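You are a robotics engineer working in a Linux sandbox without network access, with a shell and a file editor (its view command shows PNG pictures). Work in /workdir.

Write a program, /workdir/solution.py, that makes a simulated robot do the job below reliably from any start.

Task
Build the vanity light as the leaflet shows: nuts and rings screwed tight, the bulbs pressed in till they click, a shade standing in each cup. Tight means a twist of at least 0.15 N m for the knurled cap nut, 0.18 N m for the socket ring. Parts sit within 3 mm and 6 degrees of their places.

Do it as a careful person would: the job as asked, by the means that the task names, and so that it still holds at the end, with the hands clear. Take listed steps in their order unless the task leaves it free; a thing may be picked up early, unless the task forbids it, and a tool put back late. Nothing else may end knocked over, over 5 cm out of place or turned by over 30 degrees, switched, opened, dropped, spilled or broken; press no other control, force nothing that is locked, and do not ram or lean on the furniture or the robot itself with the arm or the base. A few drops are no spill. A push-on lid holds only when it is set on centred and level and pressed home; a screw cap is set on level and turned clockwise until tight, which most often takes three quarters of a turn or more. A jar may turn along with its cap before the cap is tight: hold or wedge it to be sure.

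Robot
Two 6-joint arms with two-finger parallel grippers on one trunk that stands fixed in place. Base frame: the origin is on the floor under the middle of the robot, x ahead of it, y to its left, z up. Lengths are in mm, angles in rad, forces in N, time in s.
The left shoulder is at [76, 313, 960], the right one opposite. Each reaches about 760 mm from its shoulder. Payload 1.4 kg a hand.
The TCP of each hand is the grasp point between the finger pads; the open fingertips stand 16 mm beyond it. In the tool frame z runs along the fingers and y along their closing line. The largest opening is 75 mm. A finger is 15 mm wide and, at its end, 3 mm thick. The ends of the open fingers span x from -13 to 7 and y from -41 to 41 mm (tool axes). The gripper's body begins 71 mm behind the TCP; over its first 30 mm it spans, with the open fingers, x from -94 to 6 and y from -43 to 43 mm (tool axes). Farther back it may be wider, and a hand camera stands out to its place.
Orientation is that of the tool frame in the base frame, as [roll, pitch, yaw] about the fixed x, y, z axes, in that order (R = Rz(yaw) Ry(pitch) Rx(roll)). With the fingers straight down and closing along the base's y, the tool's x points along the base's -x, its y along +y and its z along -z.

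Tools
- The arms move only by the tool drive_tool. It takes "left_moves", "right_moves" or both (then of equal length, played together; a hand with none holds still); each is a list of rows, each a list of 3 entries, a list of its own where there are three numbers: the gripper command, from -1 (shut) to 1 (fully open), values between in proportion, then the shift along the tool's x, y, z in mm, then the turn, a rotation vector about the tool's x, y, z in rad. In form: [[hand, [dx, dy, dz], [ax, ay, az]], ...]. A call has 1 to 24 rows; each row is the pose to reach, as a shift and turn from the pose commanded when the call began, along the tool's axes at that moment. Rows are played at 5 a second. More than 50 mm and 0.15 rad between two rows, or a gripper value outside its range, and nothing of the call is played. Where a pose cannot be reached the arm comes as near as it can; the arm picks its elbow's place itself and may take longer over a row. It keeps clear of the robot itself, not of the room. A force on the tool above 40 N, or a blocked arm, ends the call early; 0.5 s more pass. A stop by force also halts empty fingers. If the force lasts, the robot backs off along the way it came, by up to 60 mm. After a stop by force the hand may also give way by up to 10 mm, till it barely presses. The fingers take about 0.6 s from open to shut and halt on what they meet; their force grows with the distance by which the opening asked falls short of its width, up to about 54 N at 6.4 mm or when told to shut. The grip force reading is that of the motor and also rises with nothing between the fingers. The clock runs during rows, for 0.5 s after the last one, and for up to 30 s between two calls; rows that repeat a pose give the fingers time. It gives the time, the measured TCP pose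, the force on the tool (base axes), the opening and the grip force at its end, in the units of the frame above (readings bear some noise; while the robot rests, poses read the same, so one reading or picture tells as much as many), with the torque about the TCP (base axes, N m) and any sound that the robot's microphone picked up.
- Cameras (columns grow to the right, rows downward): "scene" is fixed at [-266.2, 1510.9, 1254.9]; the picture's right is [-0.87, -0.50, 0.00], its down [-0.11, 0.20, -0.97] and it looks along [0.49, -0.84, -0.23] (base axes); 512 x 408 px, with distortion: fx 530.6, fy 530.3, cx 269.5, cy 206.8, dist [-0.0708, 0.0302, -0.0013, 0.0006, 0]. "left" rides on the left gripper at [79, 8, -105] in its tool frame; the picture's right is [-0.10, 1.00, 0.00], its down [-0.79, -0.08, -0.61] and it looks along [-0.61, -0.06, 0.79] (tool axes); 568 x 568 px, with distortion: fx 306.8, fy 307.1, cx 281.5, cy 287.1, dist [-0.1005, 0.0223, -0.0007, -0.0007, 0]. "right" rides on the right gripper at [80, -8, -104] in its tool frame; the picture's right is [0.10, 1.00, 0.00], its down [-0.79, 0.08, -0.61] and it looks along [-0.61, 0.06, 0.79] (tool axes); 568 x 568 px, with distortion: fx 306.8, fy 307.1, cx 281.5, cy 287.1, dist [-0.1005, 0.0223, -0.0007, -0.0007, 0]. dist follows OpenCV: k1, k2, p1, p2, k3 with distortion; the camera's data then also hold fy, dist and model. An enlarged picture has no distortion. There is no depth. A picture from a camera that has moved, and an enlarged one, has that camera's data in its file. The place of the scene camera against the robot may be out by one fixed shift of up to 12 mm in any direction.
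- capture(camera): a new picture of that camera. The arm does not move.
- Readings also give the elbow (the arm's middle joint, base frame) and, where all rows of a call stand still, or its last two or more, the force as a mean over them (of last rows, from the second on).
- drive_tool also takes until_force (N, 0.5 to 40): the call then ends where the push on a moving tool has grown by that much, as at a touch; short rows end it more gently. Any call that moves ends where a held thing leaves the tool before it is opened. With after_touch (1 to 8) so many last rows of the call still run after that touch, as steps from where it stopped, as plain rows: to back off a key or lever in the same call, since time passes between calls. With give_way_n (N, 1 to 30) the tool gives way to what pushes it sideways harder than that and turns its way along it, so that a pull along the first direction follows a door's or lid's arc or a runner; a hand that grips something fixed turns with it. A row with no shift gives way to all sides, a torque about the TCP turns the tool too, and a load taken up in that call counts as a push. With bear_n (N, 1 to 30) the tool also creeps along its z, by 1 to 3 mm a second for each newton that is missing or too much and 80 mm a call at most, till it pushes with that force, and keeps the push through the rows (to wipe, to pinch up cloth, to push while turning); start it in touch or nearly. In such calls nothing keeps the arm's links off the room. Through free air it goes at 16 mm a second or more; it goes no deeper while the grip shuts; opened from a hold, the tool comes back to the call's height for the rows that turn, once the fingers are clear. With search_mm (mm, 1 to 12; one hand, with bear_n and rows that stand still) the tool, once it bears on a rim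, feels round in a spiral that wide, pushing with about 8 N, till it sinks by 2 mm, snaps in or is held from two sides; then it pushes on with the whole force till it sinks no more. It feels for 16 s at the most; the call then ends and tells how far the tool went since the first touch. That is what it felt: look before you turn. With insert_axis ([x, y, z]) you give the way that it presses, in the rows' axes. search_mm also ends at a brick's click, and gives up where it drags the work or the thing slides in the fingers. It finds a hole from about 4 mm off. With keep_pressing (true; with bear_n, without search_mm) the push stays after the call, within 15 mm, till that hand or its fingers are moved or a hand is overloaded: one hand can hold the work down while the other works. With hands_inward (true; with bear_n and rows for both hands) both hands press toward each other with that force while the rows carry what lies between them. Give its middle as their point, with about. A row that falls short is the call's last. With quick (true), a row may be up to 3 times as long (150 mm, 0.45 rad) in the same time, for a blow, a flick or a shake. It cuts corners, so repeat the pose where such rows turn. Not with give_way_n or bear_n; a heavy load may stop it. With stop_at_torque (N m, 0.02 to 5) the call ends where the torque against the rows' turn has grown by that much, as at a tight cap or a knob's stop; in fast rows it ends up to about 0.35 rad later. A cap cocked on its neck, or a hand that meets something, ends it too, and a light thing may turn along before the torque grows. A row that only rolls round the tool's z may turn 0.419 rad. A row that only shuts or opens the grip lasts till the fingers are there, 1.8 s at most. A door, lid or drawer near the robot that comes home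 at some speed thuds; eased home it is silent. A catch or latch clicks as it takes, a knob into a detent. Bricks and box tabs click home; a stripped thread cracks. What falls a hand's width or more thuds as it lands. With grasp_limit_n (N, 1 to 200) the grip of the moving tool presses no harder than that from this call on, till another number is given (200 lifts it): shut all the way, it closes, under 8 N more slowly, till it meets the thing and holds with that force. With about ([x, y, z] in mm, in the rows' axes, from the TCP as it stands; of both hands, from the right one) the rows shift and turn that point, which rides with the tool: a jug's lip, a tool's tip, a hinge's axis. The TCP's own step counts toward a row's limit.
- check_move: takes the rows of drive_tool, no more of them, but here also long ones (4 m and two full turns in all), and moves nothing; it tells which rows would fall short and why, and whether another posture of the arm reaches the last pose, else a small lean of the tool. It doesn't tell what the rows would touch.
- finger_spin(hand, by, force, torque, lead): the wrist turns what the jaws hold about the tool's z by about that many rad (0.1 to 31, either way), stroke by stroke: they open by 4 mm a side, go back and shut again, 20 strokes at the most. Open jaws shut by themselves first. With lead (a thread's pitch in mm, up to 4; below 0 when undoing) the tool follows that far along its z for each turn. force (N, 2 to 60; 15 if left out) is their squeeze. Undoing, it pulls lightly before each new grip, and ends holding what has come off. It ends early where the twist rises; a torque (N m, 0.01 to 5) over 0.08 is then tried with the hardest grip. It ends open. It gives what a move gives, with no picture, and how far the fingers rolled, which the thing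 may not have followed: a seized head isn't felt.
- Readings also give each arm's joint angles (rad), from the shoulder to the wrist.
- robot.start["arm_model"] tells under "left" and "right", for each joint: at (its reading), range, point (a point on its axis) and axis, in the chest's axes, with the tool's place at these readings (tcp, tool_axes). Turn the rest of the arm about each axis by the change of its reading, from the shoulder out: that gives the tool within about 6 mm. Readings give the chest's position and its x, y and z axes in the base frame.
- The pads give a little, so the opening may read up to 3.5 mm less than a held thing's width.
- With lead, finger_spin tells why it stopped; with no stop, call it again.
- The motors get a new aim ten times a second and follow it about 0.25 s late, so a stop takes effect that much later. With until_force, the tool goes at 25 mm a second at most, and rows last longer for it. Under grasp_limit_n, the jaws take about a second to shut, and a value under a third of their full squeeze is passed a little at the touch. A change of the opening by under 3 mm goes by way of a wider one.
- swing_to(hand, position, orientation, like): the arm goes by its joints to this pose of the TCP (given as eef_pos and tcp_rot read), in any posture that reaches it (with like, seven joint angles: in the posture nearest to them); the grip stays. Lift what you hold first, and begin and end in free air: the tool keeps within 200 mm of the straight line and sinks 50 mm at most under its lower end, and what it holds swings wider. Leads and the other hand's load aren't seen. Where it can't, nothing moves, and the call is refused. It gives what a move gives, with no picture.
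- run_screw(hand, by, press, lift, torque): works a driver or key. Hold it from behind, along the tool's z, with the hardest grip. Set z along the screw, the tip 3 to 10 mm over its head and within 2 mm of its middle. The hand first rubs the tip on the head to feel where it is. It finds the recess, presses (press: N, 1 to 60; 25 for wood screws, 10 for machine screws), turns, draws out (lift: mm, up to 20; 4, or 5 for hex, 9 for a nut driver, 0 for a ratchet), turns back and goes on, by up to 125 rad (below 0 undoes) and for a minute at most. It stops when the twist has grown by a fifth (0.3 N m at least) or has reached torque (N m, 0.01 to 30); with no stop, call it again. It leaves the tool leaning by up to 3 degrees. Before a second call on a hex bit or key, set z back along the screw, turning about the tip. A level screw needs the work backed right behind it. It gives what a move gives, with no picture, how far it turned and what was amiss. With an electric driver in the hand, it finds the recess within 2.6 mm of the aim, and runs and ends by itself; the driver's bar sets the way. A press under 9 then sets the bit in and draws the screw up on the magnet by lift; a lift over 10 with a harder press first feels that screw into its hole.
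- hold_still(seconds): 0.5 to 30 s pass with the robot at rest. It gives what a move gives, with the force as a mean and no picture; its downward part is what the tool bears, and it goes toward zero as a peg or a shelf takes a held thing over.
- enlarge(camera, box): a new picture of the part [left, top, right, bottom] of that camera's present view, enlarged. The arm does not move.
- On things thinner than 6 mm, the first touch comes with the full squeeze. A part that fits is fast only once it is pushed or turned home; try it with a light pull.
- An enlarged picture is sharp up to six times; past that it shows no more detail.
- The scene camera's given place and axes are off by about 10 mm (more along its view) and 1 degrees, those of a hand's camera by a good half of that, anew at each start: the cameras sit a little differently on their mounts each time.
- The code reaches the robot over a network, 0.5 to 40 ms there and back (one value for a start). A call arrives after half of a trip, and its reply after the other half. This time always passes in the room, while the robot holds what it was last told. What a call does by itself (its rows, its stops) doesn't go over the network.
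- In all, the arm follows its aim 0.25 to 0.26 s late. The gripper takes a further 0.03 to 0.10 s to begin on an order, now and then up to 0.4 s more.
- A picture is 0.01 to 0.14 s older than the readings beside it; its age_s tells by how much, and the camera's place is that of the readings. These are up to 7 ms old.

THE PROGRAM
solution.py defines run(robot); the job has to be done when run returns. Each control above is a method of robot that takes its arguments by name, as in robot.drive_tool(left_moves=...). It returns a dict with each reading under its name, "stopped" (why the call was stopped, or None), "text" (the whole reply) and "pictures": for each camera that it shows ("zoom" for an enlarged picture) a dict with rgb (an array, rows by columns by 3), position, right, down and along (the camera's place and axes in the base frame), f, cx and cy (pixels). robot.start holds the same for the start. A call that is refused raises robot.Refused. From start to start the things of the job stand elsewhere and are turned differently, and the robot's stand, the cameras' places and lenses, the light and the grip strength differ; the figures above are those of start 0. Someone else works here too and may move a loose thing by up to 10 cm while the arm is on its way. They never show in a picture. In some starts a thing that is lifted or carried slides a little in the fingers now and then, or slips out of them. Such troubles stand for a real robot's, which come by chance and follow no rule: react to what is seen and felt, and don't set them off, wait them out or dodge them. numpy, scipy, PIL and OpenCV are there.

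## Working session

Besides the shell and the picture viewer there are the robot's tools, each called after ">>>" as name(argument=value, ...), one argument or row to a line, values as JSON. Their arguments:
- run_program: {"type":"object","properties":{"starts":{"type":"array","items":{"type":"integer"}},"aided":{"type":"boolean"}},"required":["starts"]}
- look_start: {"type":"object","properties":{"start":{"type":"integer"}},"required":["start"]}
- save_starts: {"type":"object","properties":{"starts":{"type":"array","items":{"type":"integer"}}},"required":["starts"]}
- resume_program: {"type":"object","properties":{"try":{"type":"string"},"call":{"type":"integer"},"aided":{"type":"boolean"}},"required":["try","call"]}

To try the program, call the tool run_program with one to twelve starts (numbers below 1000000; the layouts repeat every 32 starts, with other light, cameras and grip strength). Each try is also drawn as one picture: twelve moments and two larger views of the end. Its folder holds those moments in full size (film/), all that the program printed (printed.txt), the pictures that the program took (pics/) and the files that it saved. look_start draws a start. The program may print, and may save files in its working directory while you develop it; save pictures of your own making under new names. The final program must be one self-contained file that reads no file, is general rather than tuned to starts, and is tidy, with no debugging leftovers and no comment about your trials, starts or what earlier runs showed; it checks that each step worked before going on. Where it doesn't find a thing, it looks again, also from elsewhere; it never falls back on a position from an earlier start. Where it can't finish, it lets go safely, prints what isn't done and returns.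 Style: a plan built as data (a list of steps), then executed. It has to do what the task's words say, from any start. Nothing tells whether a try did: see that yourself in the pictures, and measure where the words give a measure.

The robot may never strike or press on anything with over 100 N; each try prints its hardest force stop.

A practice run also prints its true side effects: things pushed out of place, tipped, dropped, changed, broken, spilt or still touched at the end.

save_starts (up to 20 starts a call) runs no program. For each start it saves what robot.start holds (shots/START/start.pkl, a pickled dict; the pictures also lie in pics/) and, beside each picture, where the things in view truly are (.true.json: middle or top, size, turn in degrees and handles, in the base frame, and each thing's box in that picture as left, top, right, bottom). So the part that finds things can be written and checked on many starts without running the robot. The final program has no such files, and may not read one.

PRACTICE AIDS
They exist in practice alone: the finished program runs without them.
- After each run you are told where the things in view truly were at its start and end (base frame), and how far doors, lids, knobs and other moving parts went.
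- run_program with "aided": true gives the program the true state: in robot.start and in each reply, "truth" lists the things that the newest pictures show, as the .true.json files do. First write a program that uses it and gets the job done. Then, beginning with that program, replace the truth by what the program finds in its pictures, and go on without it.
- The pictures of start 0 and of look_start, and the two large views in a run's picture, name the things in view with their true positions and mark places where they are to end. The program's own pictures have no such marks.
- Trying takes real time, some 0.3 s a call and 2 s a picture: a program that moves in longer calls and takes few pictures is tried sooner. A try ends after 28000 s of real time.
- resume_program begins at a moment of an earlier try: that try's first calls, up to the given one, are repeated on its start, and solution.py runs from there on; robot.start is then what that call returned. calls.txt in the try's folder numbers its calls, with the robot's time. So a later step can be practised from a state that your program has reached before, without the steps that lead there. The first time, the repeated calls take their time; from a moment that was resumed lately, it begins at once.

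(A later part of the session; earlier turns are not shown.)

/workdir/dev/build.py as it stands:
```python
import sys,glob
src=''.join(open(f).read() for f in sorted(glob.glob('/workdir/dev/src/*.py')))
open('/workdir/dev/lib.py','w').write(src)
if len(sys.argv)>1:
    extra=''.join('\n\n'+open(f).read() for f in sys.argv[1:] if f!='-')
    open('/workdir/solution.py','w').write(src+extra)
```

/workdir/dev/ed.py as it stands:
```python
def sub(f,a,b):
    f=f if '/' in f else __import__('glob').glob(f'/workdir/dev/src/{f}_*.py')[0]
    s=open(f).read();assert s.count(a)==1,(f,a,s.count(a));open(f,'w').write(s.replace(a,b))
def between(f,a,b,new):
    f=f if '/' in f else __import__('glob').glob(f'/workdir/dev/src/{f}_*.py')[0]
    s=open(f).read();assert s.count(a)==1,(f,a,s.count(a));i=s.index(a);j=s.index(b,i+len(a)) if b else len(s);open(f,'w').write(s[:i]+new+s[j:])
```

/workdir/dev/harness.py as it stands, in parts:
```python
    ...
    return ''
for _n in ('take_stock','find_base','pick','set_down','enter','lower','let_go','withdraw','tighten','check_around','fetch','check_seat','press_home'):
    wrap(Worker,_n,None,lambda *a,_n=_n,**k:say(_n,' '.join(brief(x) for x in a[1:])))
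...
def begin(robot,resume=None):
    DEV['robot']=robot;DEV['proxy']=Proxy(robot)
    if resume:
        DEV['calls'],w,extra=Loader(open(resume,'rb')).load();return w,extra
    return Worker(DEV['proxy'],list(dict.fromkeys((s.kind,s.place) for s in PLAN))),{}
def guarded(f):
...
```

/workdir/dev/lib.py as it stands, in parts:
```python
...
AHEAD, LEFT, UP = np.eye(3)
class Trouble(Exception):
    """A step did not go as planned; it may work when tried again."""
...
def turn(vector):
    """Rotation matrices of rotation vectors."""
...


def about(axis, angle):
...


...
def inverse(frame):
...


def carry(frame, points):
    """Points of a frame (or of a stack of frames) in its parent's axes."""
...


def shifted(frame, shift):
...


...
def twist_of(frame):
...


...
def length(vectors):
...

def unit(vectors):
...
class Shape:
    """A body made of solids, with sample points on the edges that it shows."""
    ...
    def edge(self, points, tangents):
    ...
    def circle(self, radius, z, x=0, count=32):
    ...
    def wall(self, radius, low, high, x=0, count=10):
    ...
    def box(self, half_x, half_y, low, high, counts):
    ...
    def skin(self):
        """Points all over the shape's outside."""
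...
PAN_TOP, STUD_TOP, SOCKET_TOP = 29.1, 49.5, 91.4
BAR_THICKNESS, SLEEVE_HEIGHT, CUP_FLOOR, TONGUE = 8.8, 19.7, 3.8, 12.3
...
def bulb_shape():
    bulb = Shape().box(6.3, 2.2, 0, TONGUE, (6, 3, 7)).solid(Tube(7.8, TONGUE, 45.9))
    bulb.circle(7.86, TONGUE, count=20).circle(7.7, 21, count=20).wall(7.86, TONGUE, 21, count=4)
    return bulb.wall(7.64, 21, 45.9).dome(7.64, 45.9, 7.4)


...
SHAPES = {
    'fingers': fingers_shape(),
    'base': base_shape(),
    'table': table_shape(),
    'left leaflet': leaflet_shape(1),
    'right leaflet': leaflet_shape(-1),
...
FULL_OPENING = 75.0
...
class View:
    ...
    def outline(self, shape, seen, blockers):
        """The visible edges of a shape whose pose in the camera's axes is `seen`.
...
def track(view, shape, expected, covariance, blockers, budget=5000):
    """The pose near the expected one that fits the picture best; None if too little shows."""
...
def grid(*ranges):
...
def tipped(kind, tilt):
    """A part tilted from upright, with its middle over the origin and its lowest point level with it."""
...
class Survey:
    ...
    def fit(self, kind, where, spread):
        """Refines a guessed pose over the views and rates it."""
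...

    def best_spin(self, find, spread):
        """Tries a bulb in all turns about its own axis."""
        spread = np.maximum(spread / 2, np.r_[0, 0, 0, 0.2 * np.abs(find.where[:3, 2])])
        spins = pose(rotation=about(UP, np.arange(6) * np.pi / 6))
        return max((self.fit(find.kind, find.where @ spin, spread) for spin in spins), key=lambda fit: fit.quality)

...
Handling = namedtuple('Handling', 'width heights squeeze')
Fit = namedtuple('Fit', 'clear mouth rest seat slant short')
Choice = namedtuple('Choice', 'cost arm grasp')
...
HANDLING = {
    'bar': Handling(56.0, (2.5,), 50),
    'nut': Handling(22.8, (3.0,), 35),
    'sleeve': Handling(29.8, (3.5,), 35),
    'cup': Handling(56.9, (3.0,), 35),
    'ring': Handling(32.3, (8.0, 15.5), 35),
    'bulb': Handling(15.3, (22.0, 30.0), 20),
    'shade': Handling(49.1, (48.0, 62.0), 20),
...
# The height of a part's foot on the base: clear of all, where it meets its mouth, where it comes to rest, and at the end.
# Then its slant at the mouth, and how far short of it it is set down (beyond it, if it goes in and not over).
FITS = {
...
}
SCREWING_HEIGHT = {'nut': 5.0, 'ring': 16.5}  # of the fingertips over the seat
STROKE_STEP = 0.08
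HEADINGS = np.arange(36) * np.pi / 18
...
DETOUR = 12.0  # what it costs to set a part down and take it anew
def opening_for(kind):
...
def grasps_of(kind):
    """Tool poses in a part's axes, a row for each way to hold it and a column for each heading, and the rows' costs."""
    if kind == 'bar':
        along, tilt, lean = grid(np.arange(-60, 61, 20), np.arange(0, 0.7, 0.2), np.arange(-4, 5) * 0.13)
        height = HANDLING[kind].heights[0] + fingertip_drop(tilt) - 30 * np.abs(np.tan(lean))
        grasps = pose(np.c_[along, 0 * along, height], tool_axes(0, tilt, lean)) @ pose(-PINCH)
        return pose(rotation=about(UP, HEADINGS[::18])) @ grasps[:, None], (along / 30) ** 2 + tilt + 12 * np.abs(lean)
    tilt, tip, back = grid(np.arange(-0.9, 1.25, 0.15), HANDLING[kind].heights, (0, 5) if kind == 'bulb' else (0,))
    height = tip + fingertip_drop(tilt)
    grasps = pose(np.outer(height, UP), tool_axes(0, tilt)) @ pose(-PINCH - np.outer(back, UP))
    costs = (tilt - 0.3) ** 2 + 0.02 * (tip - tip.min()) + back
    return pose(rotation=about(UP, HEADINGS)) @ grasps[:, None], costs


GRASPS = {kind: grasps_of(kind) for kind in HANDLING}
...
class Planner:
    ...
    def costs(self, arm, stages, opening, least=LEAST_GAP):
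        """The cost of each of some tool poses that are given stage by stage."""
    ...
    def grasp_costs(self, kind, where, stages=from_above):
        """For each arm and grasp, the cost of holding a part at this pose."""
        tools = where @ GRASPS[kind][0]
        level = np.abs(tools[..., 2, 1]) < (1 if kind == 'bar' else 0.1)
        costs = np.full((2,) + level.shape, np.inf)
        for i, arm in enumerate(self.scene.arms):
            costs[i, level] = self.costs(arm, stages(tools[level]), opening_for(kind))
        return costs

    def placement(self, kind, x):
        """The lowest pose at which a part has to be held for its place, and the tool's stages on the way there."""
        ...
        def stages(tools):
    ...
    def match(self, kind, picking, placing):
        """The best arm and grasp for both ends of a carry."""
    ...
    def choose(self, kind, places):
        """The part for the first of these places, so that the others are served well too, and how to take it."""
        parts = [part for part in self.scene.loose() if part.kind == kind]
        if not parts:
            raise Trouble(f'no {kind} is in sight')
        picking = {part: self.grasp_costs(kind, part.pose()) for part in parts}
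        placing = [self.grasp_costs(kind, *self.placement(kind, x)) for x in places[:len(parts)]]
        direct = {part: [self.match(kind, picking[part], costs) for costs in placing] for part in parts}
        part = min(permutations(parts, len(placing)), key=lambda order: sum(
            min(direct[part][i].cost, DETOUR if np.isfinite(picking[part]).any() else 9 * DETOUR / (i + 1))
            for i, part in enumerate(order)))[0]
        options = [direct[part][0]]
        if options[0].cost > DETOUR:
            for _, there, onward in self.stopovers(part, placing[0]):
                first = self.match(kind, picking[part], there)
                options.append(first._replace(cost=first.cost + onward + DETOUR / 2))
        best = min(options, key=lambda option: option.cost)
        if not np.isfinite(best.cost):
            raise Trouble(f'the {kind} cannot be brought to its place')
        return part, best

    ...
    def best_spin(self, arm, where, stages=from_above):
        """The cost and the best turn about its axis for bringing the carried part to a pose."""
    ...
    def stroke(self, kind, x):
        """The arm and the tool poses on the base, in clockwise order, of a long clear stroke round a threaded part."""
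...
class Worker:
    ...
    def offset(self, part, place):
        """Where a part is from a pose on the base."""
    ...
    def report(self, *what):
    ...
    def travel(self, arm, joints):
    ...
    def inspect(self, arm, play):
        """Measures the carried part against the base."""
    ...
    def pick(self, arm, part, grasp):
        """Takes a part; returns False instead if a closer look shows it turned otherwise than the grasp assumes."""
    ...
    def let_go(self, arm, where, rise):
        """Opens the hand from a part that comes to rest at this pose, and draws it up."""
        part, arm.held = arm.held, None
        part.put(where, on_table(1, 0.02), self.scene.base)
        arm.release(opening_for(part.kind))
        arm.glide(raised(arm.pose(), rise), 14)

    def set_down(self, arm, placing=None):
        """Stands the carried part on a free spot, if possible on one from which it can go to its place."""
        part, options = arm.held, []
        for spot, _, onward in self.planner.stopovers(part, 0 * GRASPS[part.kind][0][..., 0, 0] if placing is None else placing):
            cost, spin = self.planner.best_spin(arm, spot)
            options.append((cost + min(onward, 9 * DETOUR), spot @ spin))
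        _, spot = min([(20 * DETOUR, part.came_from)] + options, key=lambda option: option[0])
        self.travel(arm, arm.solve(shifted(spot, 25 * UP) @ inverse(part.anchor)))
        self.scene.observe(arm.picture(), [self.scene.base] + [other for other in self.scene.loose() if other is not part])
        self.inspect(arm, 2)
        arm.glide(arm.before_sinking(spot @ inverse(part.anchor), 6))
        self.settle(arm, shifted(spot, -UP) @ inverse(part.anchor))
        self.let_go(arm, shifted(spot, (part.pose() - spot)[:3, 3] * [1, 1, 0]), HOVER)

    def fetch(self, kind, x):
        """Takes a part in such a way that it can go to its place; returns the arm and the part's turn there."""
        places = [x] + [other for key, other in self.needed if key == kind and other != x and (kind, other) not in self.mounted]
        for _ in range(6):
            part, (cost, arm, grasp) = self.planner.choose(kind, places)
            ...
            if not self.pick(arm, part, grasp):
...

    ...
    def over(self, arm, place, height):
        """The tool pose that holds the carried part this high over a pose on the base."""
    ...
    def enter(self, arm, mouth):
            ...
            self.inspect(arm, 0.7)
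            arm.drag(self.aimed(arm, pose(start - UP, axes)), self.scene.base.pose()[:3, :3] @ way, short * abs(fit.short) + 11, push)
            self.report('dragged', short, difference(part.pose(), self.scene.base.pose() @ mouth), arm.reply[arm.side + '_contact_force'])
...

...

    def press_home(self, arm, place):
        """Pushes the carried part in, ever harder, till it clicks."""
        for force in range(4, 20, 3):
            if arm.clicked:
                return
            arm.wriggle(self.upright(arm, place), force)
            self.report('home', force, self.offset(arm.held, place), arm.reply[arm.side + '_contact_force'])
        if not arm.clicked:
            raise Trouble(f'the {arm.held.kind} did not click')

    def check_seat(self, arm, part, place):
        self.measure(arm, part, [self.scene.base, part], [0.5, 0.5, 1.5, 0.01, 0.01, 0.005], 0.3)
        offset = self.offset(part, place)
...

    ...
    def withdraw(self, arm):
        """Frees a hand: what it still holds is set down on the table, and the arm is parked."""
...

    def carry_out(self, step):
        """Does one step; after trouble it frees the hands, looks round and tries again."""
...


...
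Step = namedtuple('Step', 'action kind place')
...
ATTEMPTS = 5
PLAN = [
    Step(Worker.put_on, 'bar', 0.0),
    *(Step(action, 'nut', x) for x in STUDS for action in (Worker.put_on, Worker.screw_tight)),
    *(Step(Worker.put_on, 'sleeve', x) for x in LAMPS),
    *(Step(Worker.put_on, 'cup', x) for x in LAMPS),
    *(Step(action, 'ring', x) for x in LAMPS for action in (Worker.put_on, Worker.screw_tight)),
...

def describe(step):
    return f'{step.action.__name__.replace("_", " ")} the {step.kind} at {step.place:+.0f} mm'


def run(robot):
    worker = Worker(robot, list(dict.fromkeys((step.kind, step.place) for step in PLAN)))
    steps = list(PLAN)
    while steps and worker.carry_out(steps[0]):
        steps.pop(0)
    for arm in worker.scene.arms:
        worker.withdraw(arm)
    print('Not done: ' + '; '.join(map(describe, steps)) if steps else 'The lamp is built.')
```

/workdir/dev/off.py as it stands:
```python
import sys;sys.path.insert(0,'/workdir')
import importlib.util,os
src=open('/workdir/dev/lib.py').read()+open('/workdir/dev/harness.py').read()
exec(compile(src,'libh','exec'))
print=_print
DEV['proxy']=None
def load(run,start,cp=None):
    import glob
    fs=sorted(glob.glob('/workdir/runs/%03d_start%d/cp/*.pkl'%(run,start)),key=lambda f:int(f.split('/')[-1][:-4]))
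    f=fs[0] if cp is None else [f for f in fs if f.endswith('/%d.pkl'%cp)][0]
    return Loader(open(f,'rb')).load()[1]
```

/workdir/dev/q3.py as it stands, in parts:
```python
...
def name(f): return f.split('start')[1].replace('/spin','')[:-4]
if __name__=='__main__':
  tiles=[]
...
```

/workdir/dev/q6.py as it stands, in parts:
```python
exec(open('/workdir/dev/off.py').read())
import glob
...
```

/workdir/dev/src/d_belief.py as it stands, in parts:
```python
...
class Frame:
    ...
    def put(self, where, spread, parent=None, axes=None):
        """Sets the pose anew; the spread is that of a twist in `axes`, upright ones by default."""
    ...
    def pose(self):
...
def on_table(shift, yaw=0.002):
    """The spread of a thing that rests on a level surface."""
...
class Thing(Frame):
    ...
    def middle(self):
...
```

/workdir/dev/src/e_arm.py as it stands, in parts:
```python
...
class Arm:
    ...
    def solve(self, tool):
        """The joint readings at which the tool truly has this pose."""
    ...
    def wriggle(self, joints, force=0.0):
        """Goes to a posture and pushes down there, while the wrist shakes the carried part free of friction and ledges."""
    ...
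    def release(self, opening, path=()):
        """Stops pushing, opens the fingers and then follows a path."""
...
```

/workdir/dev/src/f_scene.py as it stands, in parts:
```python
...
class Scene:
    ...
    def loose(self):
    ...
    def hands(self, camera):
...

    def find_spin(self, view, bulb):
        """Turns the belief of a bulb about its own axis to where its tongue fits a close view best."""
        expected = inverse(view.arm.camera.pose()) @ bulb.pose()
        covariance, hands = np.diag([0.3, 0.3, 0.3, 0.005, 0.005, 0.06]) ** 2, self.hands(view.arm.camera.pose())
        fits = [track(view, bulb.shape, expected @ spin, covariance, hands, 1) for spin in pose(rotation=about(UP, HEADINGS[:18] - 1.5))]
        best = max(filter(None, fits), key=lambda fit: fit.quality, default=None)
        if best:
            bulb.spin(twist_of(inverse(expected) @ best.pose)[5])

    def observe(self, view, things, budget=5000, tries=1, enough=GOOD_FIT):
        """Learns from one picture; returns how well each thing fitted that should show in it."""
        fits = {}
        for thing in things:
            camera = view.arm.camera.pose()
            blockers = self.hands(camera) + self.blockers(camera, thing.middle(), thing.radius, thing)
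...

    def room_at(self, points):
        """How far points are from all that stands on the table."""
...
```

View /workdir/view/m.png

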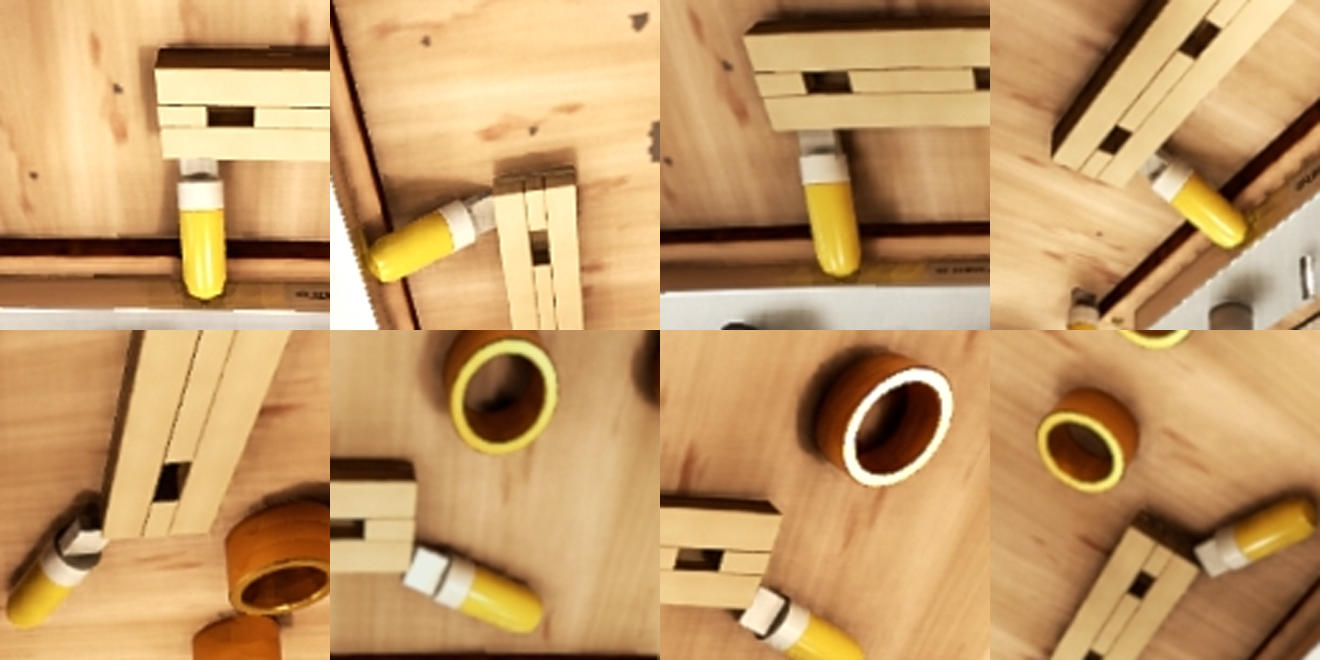

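```bash
cd /workdir/dev; cat > _e.py <<'E'
from ed import *
between('f','    def find_spin(self, view, bulb):','    def observe(','''    def find_spin(self, view, bulb):
        """Turns the belief of a bulb about its own axis to where its tongue fits a close view best."""
        camera = view.arm.camera.pose()
        expected, blockers = inverse(camera) @ bulb.pose(), self.hands(camera) + self.blockers(camera, bulb.middle(), 40, bulb)
        if (view.outline(bulb.shape, expected, blockers).points[:, 2] < TONGUE - 1).sum() < 18:
            return
        covariance, options = np.diag([0.5, 0.5, 0.3, 0.02, 0.02, 0.06]) ** 2, []
        for spin in pose(rotation=about(UP, np.arange(-9, 9) * np.pi / 18)):
            if fit := track(view, bulb.shape, expected @ spin, covariance, blockers, 200):
                angle = twist_of(inverse(expected) @ fit.pose)[5]
                options.append((fit.quality + 0.05 * np.exp(-(angle / 0.15) ** 2), angle))
        bulb.spin(max(options, default=(0, 0))[1])

''')
sub('b',"bulb = Shape().box(6.3, 2.2, 0, TONGUE, (6, 3, 7))","bulb = Shape().box(6.35, 2.3, 0.15, TONGUE, (6, 3, 7))")
sub('b',"bulb.circle(7.86, TONGUE, count=20).circle(7.7, 21, count=20).wall(7.86, TONGUE, 21, count=4)","bulb.circle(7.93, TONGUE, count=20).circle(7.7, 21, count=20).wall(7.93, TONGUE, 21, count=4)")
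between('i','    def press_home(','    def check_seat','''    def press_home(self, arm, place):
        """Pushes the carried part in, ever harder and leaning it either way, till it clicks."""
        forward = unit(np.cross((inverse(self.scene.base.pose()) @ arm.pose())[:3, 1], UP))
        for force, shift in ((4, 0), (6, 0), (7, 2.5), (7, -2.5), (8, 5), (8, -5)):
            if arm.clicked:
                return
            arm.wriggle(arm.solve(self.over(arm, shifted(place, shift * forward), 0)), force)
            self.report('home', force, self.offset(arm.held, place), arm.reply[arm.side + '_contact_force'])
        if not arm.clicked:
            raise Trouble(f'the {arm.held.kind} did not click')

''')
sub('h',"Fit = namedtuple('Fit', 'clear mouth rest seat slant short')","Fit = namedtuple('Fit', 'clear mouth rest seat slant short beyond')")
between('h',"# Then its slant at the mouth","SCREWING_HEIGHT","""# Then its slant at the mouth, how far short of it it is set down (past it, if it goes in and not over), and how far beyond it is dragged.
FITS = {
    'bar': Fit(SOCKET_TOP, SOCKET_TOP, 29.8, 29.8, 0.1, 3.5, 11),
    'nut': Fit(STUD_TOP, STUD_TOP, 45.0, 38.7, 0.18, 3.5, 11),
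    'sleeve': Fit(SOCKET_TOP, SOCKET_TOP, 38.7, 38.7, 0.14, 3.5, 11),
    'cup': Fit(SOCKET_TOP, SOCKET_TOP, 58.5, 58.5, 0.14, 3.5, 9),
    'ring': Fit(SOCKET_TOP, SOCKET_TOP, 67.0, 62.6, 0.14, 3.5, 11),
    'bulb': Fit(SOCKET_TOP, SOCKET_TOP, 81.0, 81.0, 0.16, -3.0, 8),
    'shade': Fit(135.0, 74.4, 62.3, 62.3, 0.06, -1.5, 8),
}
""")
sub('i',"short * abs(fit.short) + 11, push)","short * abs(fit.short) + fit.beyond, push)")
sub('h',"'bulb': Handling(15.3, (22.0, 30.0), 20),","'bulb': Handling(15.3, (22.0, 30.0), 28),")
E
python3 _e.py; python3 build.py; cat > p4.py <<'E'
exec(open('/workdir/dev/off.py').read())
import sys,time
SRC={0:25,1:25,2:24,3:25,4:25,5:24,7:25,8:25,14:25,15:25}
import glob
for f in sorted(glob.glob('/workdir/runs/0[23]*_start*/cp')):
    r,s=f.split('/')[-2].split('_start')
    if int(r)>=26 and int(s)<32: SRC[int(s)]=int(r)
def fresh(st):
    w=load(SRC[st],st)
    for t in w.scene.things:
        t.examined,t.came_from=False,None
    for a in w.scene.arms: a.refused=np.zeros((0,6))
    return w
if __name__=='__main__':
  for st in map(int,sys.argv[1:]):
    w=fresh(st);p=w.planner;s=w.scene;out=[];t0=time.process_time()
    for step in PLAN:
        k,x=step.kind,step.place
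        try:
            if step.action is Worker.screw_tight:
                arm,tools=p.stroke(k,x);out.append('s%s%.1f'%(arm.side[0],len(tools)*STROKE_STEP));w.mounted[k,x].put(s.base.pose()@pose((x,0,FITS[k].seat)),on_table(1),s.base);continue
            if step.action is not Worker.put_on: continue
            places=[x]+[o for key,o in w.needed if key==k and o!=x and (k,o) not in w.mounted]
            part,ch=p.choose(k,places);out.append('%s:%s%.0f'%(k[:2],ch.arm.side[0],ch.cost))
        except Trouble as e:
            out.append('%s:FAIL'%k[:2])
            if step.action is Worker.screw_tight: continue
            part=[t for t in s.loose() if t.kind==k][0];out[-1]+=str((part.middle()-s.base.pose()[:3,3]).round().astype(int).tolist()).replace(' ','')
        part.put(s.base.pose()@pose((x,0,FITS[k].rest)),on_table(1),s.base);part.fitted=True;w.mounted[k,x]=part
    print(st,int(s.base.pose()[0,3]),' '.join(out),'%.0fs'%(time.process_time()-t0),flush=True)
E
(python3 p4.py 0 1 2 3 4 & python3 p4.py 5 7 8 14 15; wait)
```

```text
0 584 ba:l13 nu:l0 sl1.0 nu:r1 sr1.0 sl:r1 sl:l0 sl:r0 cu:l1 cu:l1 cu:l2 ri:l1 sl1.7 ri:l1 sl2.0 ri:r1 sr2.0 bu:l1 bu:l0 bu:r1 sh:l1 sh:l0 sh:r1 13s
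5 538 ba:r4 nu:r1 sl1.5 nu:r0 sr2.0 sl:r0 sl:l0 sl:r0 cu:l1 cu:l0 cu:r0 ri:l1 sr2.0 ri:l0 sl2.0 ri:r0 sr2.0 bu:l1 bu:l1 bu:r1 sh:r0 sh:l1 sh:r0 16s
7 583 ba:r7 nu:r0 sr1.0 nu:r1 sr2.0 sl:r0 sl:l0 sl:r0 cu:l2 cu:l0 cu:r1 ri:r1 sr2.0 ri:l1 sl2.0 ri:r1 sr2.0 bu:r1 bu:r1 bu:r0 sh:r1 sh:l1 sh:r1 12s
1 487 ba:l1 nu:l0 sl2.0 nu:r0 sl2.0 sl:l0 sl:l1 sl:r0 cu:l0 cu:l0 cu:r0 ri:l0 sl2.0 ri:l0 sl2.0 ri:l1 sr2.0 bu:r0 bu:l0 bu:r0 sh:r1 sh:l0 sh:r0 21s
2 544 ba:r3 nu:r1 sr1.4 nu:r0 sr2.0 sl:r0 sl:r0 sl:r0 cu:l1 cu:l0 cu:r0 ri:r0 sr2.0 ri:l1 sl2.0 ri:r0 sr2.0 bu:l1 bu:l1 bu:r1 sh:r1 sh:r1 sh:r1 16s
8 527 ba:r3 nu:l0 sl1.7 nu:r1 sr2.0 sl:r0 sl:l0 sl:r0 cu:l0 cu:l1 cu:r0 ri:r1 sr2.0 ri:l1 sl2.0 ri:r1 sr2.0 bu:r1 bu:l1 bu:FAIL[-64,103,7] sh:r0 sh:l1 sh:r0 35s
14 640 ba:l17 nu:l1 sl0.9 nu:r1 sr0.7 sl:r2 sl:l1 sl:r1 cu:l3 cu:l1 cu:r1 ri:r1 sr1.5 ri:l1 sl1.8 ri:r1 sr1.5 bu:r1 bu:l1 bu:r1 sh:r2 sh:l1 sh:r1 10s
3 585 ba:l13 nu:l1 sl1.0 nu:r1 sr1.0 sl:l0 sl:l1 sl:r0 cu:l1 cu:l1 cu:l1 ri:l1 sl1.7 ri:l1 sl2.0 ri:r1 sr2.0 bu:l1 bu:l1 bu:FAIL[42,-97,27] sh:l1 sh:l0 sh:r0 29s
4 543 ba:r3 nu:l0 sr1.2 nu:r1 sr2.0 sl:r0 sl:r0 sl:r0 cu:l1 cu:l1 cu:r0 ri:r0 sr2.0 ri:l1 sl2.0 ri:r1 sr2.0 bu:r1 bu:l1 bu:r1 sh:r0 sh:r1 sh:r1 16s
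15 530 ba:l3 nu:l1 sl2.0 nu:r0 sr1.8 sl:r0 sl:l0 sl:r0 cu:l0 cu:l0 cu:r0 ri:l1 sl2.0 ri:l0 sl2.0 ri:r1 sr2.0 bu:r1 bu:l0 bu:FAIL[-51,-65,14] sh:r1 sh:r1 sh:r0 34s
```

```bash
cd /workdir/dev; cat > _e.py <<'E'
from ed import *
sub('h',"""    tilt, tip, back = grid(np.arange(-0.9, 1.25, 0.15), HANDLING[kind].heights, (0, 5) if kind == 'bulb' else (0,))
""","""    tilt, tip, back = grid(np.arange(-14, 15) * 0.15, HANDLING[kind].heights, (0, 5) if kind == 'bulb' else (0,))
""")
sub('h',"""        level = np.abs(tools[..., 2, 1]) < (1 if kind == 'bar' else 0.1)
""","""        level = (np.abs(tools[..., 2, 1]) < (1 if kind == 'bar' else 0.2)) & (tools[..., 2, 2] < -0.3)
""")
sub('h',"""            costs[i, level] = self.costs(arm, stages(tools[level]), opening_for(kind))
""","""            costs[i, level] = self.costs(arm, stages(tools[level]), opening_for(kind)) if level.any() else np.inf
""")
between('h',"        options = [direct[part][0]]","    def best_spin(",'''        best = direct[part][0]
        if best.cost > DETOUR:
            best = min(best, self.detour(part, placing[0]), key=lambda option: option.cost)
        if not np.isfinite(best.cost):
            raise Trouble(f'the {kind} cannot be brought to its place')
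        return part, best

    def detour(self, part, placing):
        """The best way to take a part to a free spot from which it can go on."""
        picking, best = self.grasp_costs(part.kind, part.pose()), Choice(np.inf, None, None)
        for _, there, onward in self.stopovers(part, part.pose(), placing) if np.isfinite(picking).any() else ():
            first = self.match(part.kind, picking, there)
            best = min(best, first._replace(cost=first.cost + onward + DETOUR / 2), key=lambda option: option.cost)
        return best

    def hemmed_in(self, needed):
        """The loose parts that will be in the way or out of reach when the lamp has grown up to their turn."""
        anchors, found = {part: part.anchor for part in self.scene.loose()}, []
        for kind in dict.fromkeys(kind for kind, _ in needed):
            seats = dict(zip((part for part in anchors if part.kind == kind), (x for key, x in needed if key == kind)))
            for part, x in seats.items():
                part.anchor = pose((x, 0, FITS[kind].seat))
            for part in seats if kind != 'bar' else ():
                seat, part.anchor = part.anchor, anchors[part]
                under_bar = (np.abs(carry(part.anchor, part.shape.skin())[:, :2]) < [168, 31]).all(1).any()
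                if under_bar or not np.isfinite(self.grasp_costs(kind, part.pose())).any():
                    found.append(part)
                part.anchor = seat
        for part, anchor in anchors.items():
            part.anchor = anchor
        return found

    def spots(self, kind):
        """A few free places on the table; the bar's jut out over the edge."""
        if kind == 'bar':
            ahead, aside, yaws = grid([14, 40, 70], np.arange(-100, 101, 25), [np.pi / 2])
        else:
            ahead, aside, yaws = grid(np.arange(45, 220, 25), np.arange(-300, 301, 25), [0])
        places = self.scene.table.pose() @ pose(np.c_[ahead, aside, 0 * ahead], about(UP, yaws))
        room = self.scene.room_at(carry(places, SHAPES[kind].skin()[::4])).min(1)
        merit = np.minimum(room, 60) - 0.15 * length(places[:, :2, 3] - [400, 0]) - 0.5 * ahead * (kind == 'bar')
        room[places[:, 0, 3] < 265] = 0
        chosen = []
        for i in np.argsort(-merit):
            if room[i] > 8 and len(chosen) < 8 and all(length(places[i, :3, 3] - other[:3, 3]) > 45 for other in chosen):
                chosen.append(places[i])
        return chosen

    def stopovers(self, part, was, placing):
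        """Ways to leave a part on the table, each with the grasp costs there and the cost of the carry onward.

        A part that was not upright may also be laid on its side.
        """
        kind, rests = part.kind, pose(rotation=about(UP, HEADINGS[:18:6] if part.kind == 'bulb' else [0]))
        if was[2, 2] < 0.95:
            lying = tipped(kind, np.pi / 2) @ pose(rotation=about(UP, np.arctan2(was[2, 1], -was[2, 0])))
            rests = [*rests, *pose(rotation=about(UP, HEADINGS[::3])) @ lying]
        self.scene.things.remove(part)
        spots = [place @ rest for place in self.spots(kind) for rest in rests]
        options = [(spot, self.grasp_costs(kind, spot)) for spot in spots
                   if self.scene.room_at(carry(spot, part.shape.skin()[::4])).min() > 6]
        self.scene.things.append(part)
        return [(spot, there, min(self.match(kind, there, placing).cost, DETOUR * (5 - spot[2, 2]))) for spot, there in options]

''')
between('i',"    def set_down(self, arm, placing=None):","        self.travel(arm, arm.solve(shifted(spot, 25 * UP)",'''    def set_down(self, arm, placing=None):
        """Leaves the carried part on a free spot, if possible on one from which it can go to its place."""
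        part = arm.held
        options = [(20 * DETOUR, part.came_from)]
        placing = 0 * GRASPS[part.kind][0][..., 0, 0] if placing is None else placing
        for spot, _, onward in self.planner.stopovers(part, part.came_from, placing):
            cost, spin = self.planner.best_spin(arm, spot)
            options.append((cost + onward, spot @ spin))
        spot = min(options, key=lambda option: option[0])[1]
''')
sub('i',"""        part.put(where, on_table(1, 0.02), self.scene.base)
        arm.release""","""        part.put(where, on_table(1, 0.02), self.scene.base)
        part.examined = False
        arm.release""")
sub('i',"""    def fetch(self, kind, x):""",'''    def make_room(self, *_):
        """Moves to a free spot each part that the growing lamp would hem in."""
        for part in self.planner.hemmed_in([key for key in self.needed if key not in self.mounted]):
            placing = self.planner.grasp_costs(part.kind, *self.planner.placement(part.kind, dict(self.needed)[part.kind]))
            for _ in range(2):
                cost, arm, grasp = self.planner.detour(part, placing)
                self.report('detour', cost, part)
                if np.isfinite(cost) and self.pick(arm, part, grasp):
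                    self.inspect(arm, 2)
                    self.set_down(arm, placing)
                    break

    def fetch(self, kind, x):''')
sub('j',"""PLAN = [
""","""PLAN = [
    Step(Worker.make_room, None, None),
""")
between('j',"def describe(step):",None,'''def describe(step):
    return step.action.__name__.replace('_', ' ') + (f' the {step.kind} at {step.place:+.0f} mm' if step.kind else '')


def run(robot):
    worker = Worker(robot, list(dict.fromkeys((step.kind, step.place) for step in PLAN if step.kind)))
    steps = list(PLAN)
    while steps and worker.carry_out(steps[0]):
        steps.pop(0)
    for arm in worker.scene.arms:
        worker.stand_clear(arm)
    print('Not done: ' + '; '.join(map(describe, steps)) if steps else 'The lamp is built.')
''')
sub('j',"    def carry_out(self, step):",'''    def stand_clear(self, arm):
        """Frees a hand for good; a part that cannot be taken away is left where it is."""
        for _ in range(3):
            try:
                return self.withdraw(arm)
            except Trouble as trouble:
                print(f'stand clear: {trouble}')
        arm.release(FULL_OPENING)

    def carry_out(self, step):''')
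sub('./harness.py',"for s in PLAN)))","for s in PLAN if s.kind)))")
sub('./harness.py',"'check_seat','press_home'","'check_seat','press_home','make_room'")
sub('./p4.py',"    for step in PLAN:\n","""    for part in p.hemmed_in(w.needed):
        placing=p.grasp_costs(part.kind,*p.placement(part.kind,dict(w.needed)[part.kind]));c=p.detour(part,placing)
        out.append('HEM %s %s %.0f'%(part.kind,part.anchor[:3,3].round(),c.cost))
        if c.arm:
            part.came_from=part.pose();a=part.anchor;part.anchor=inverse(c.grasp);c.arm.held=part;par=part.parent;part.parent=c.arm
            o=[(p.best_spin(c.arm,sp)[0]+on,on,sp@p.best_spin(c.arm,sp)[1]) for sp,_,on in p.stopovers(part,part.came_from,placing)]
            cc,on,sp=min(o,key=lambda o:o[0]);c.arm.held=None;part.put(sp,on_table(1),s.base);out.append('-> %s z%.1f %.0f %.0f;'%(sp[:3,3].round(),sp[2,2],cc,on))
    out.append('%.0fs'%(time.process_time()-t0))
    for step in PLAN:
""")
E
python3 _e.py; python3 build.py;  (python3 p4.py 0 3 14 & python3 p4.py  8  15 7; wait)
```

```text
0 584 3s ba:l13 nu:l0 sl1.0 nu:r1 sr1.0 sl:r1 sl:l0 sl:r0 cu:l1 cu:l1 cu:l2 ri:l1 sl1.7 ri:l1 sl2.0 ri:r1 sr2.0 bu:l1 bu:l0 bu:r1 sh:l1 sh:l0 sh:r1 17s
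3 585 HEM bulb [ 97.  42.   0.] inf 4s ba:l13 nu:l1 sl1.0 nu:r1 sr1.0 sl:l0 sl:l1 sl:r0 cu:l1 cu:l1 cu:l1 ri:l1 sl1.7 ri:l1 sl2.0 ri:r1 sr2.0 bu:l1 bu:l1 bu:FAIL[42,-97,27] sh:l1 sh:l0 sh:r0 17s
8 527 3s ba:r3 nu:l0 sl1.7 nu:r1 sr2.0 sl:r0 sl:l0 sl:r0 cu:l0 cu:l1 cu:r0 ri:r1 sr2.0 ri:l1 sl2.0 ri:r1 sr2.0 bu:r1 bu:l23 bu:r0 sh:r0 sh:l1 sh:r0 43s
14 640 3s ba:l17 nu:l1 sl0.9 nu:r1 sr0.7 sl:r2 sl:l1 sl:r1 cu:l3 cu:l1 cu:r1 ri:r1 sr1.5 ri:l1 sl1.8 ri:r1 sr1.5 bu:r1 bu:l1 bu:r1 sh:r2 sh:l1 sh:r1 13s
15 530 HEM bulb [ 67. -74.   1.] 20 -> [ 356. -230.  748.] z-0.0 7 7; 42s ba:l3 nu:l1 sl2.0 nu:r0 sr1.8 sl:r0 sl:l0 sl:r0 cu:l0 cu:l0 cu:r0 ri:l1 sl2.0 ri:l0 sl2.0 ri:r1 sr2.0 bu:r7 bu:l0 bu:r1 sh:r1 sh:r1 sh:r0 58s
7 583 3s ba:r7 nu:r0 sr1.0 nu:r1 sr2.0 sl:r0 sl:l0 sl:r0 cu:l2 cu:l0 cu:r1 ri:r1 sr2.0 ri:l1 sl2.0 ri:r0 sr2.0 bu:r1 bu:r1 bu:r0 sh:r1 sh:l1 sh:r1 16s
```

```bash
cd /workdir; ls; ls dev dev/src; wc -l dev/src/*.py; cat dev/x1.py; ls runs | tail -20
```

```text
dev
pics
runs
shots
solution.py
start0
view
dev:
_e.py
build.py
c1.pkl
c1.py
c2.py
c3.py
c3_14.pkl
c3_2.pkl
c3_9.pkl
c4.py
ed.py
f1.py
f2.py
f3.py
g1.pkl
g1.py
g2.py
g3.pkl
g3.py
gfit.py
harness.py
k1.py
k2.py
k3.py
kin.py
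kin0.py
lg
lib.py
mont.py
off.py
ov.py
p1.py
p2.py
p3.py
p4.py
q1.py
q2.py
q3.py
q4.py
q5.py
q6.py
s1.py
s2.py
s3.py
s4.py
src
src_v1
src_v2
src_v3
t1.py
t2.py
t3.py
t4.py
t5.py
tile.py
u.py
v1.py
v2.py
v3.py
v4.py
v5.py
v6.py
vis0.py
x1.py
x2.py
x3.py
x4.py
x5.py
x6.py
x7.py
x8.py
x9.py
x_survey.py

dev/src:
a_geometry.py
b_shapes.py
c_vision.py
d_belief.py
e_arm.py
f_scene.py
g_survey.py
h_planning.py
i_skills.py
j_plan.py
   173 dev/src/a_geometry.py
   254 dev/src/b_shapes.py
   154 dev/src/c_vision.py
    98 dev/src/d_belief.py
   278 dev/src/e_arm.py
   117 dev/src/f_scene.py
   185 dev/src/g_survey.py
   275 dev/src/h_planning.py
   387 dev/src/i_skills.py
    75 dev/src/j_plan.py
  1996 total
ATTEMPTS=2
@guarded
def run(robot):
    w,_=begin(robot)
    w.take_stock()
    steps(w,[17,18,19])
022_start0
022_start1
022_start2
022_start5
023_start0
023_start1
023_start2
023_start5
024_start0
024_start1
024_start2
024_start5
025_start0
025_start1
025_start14
025_start15
025_start3
025_start4
025_start7
025_start8
```

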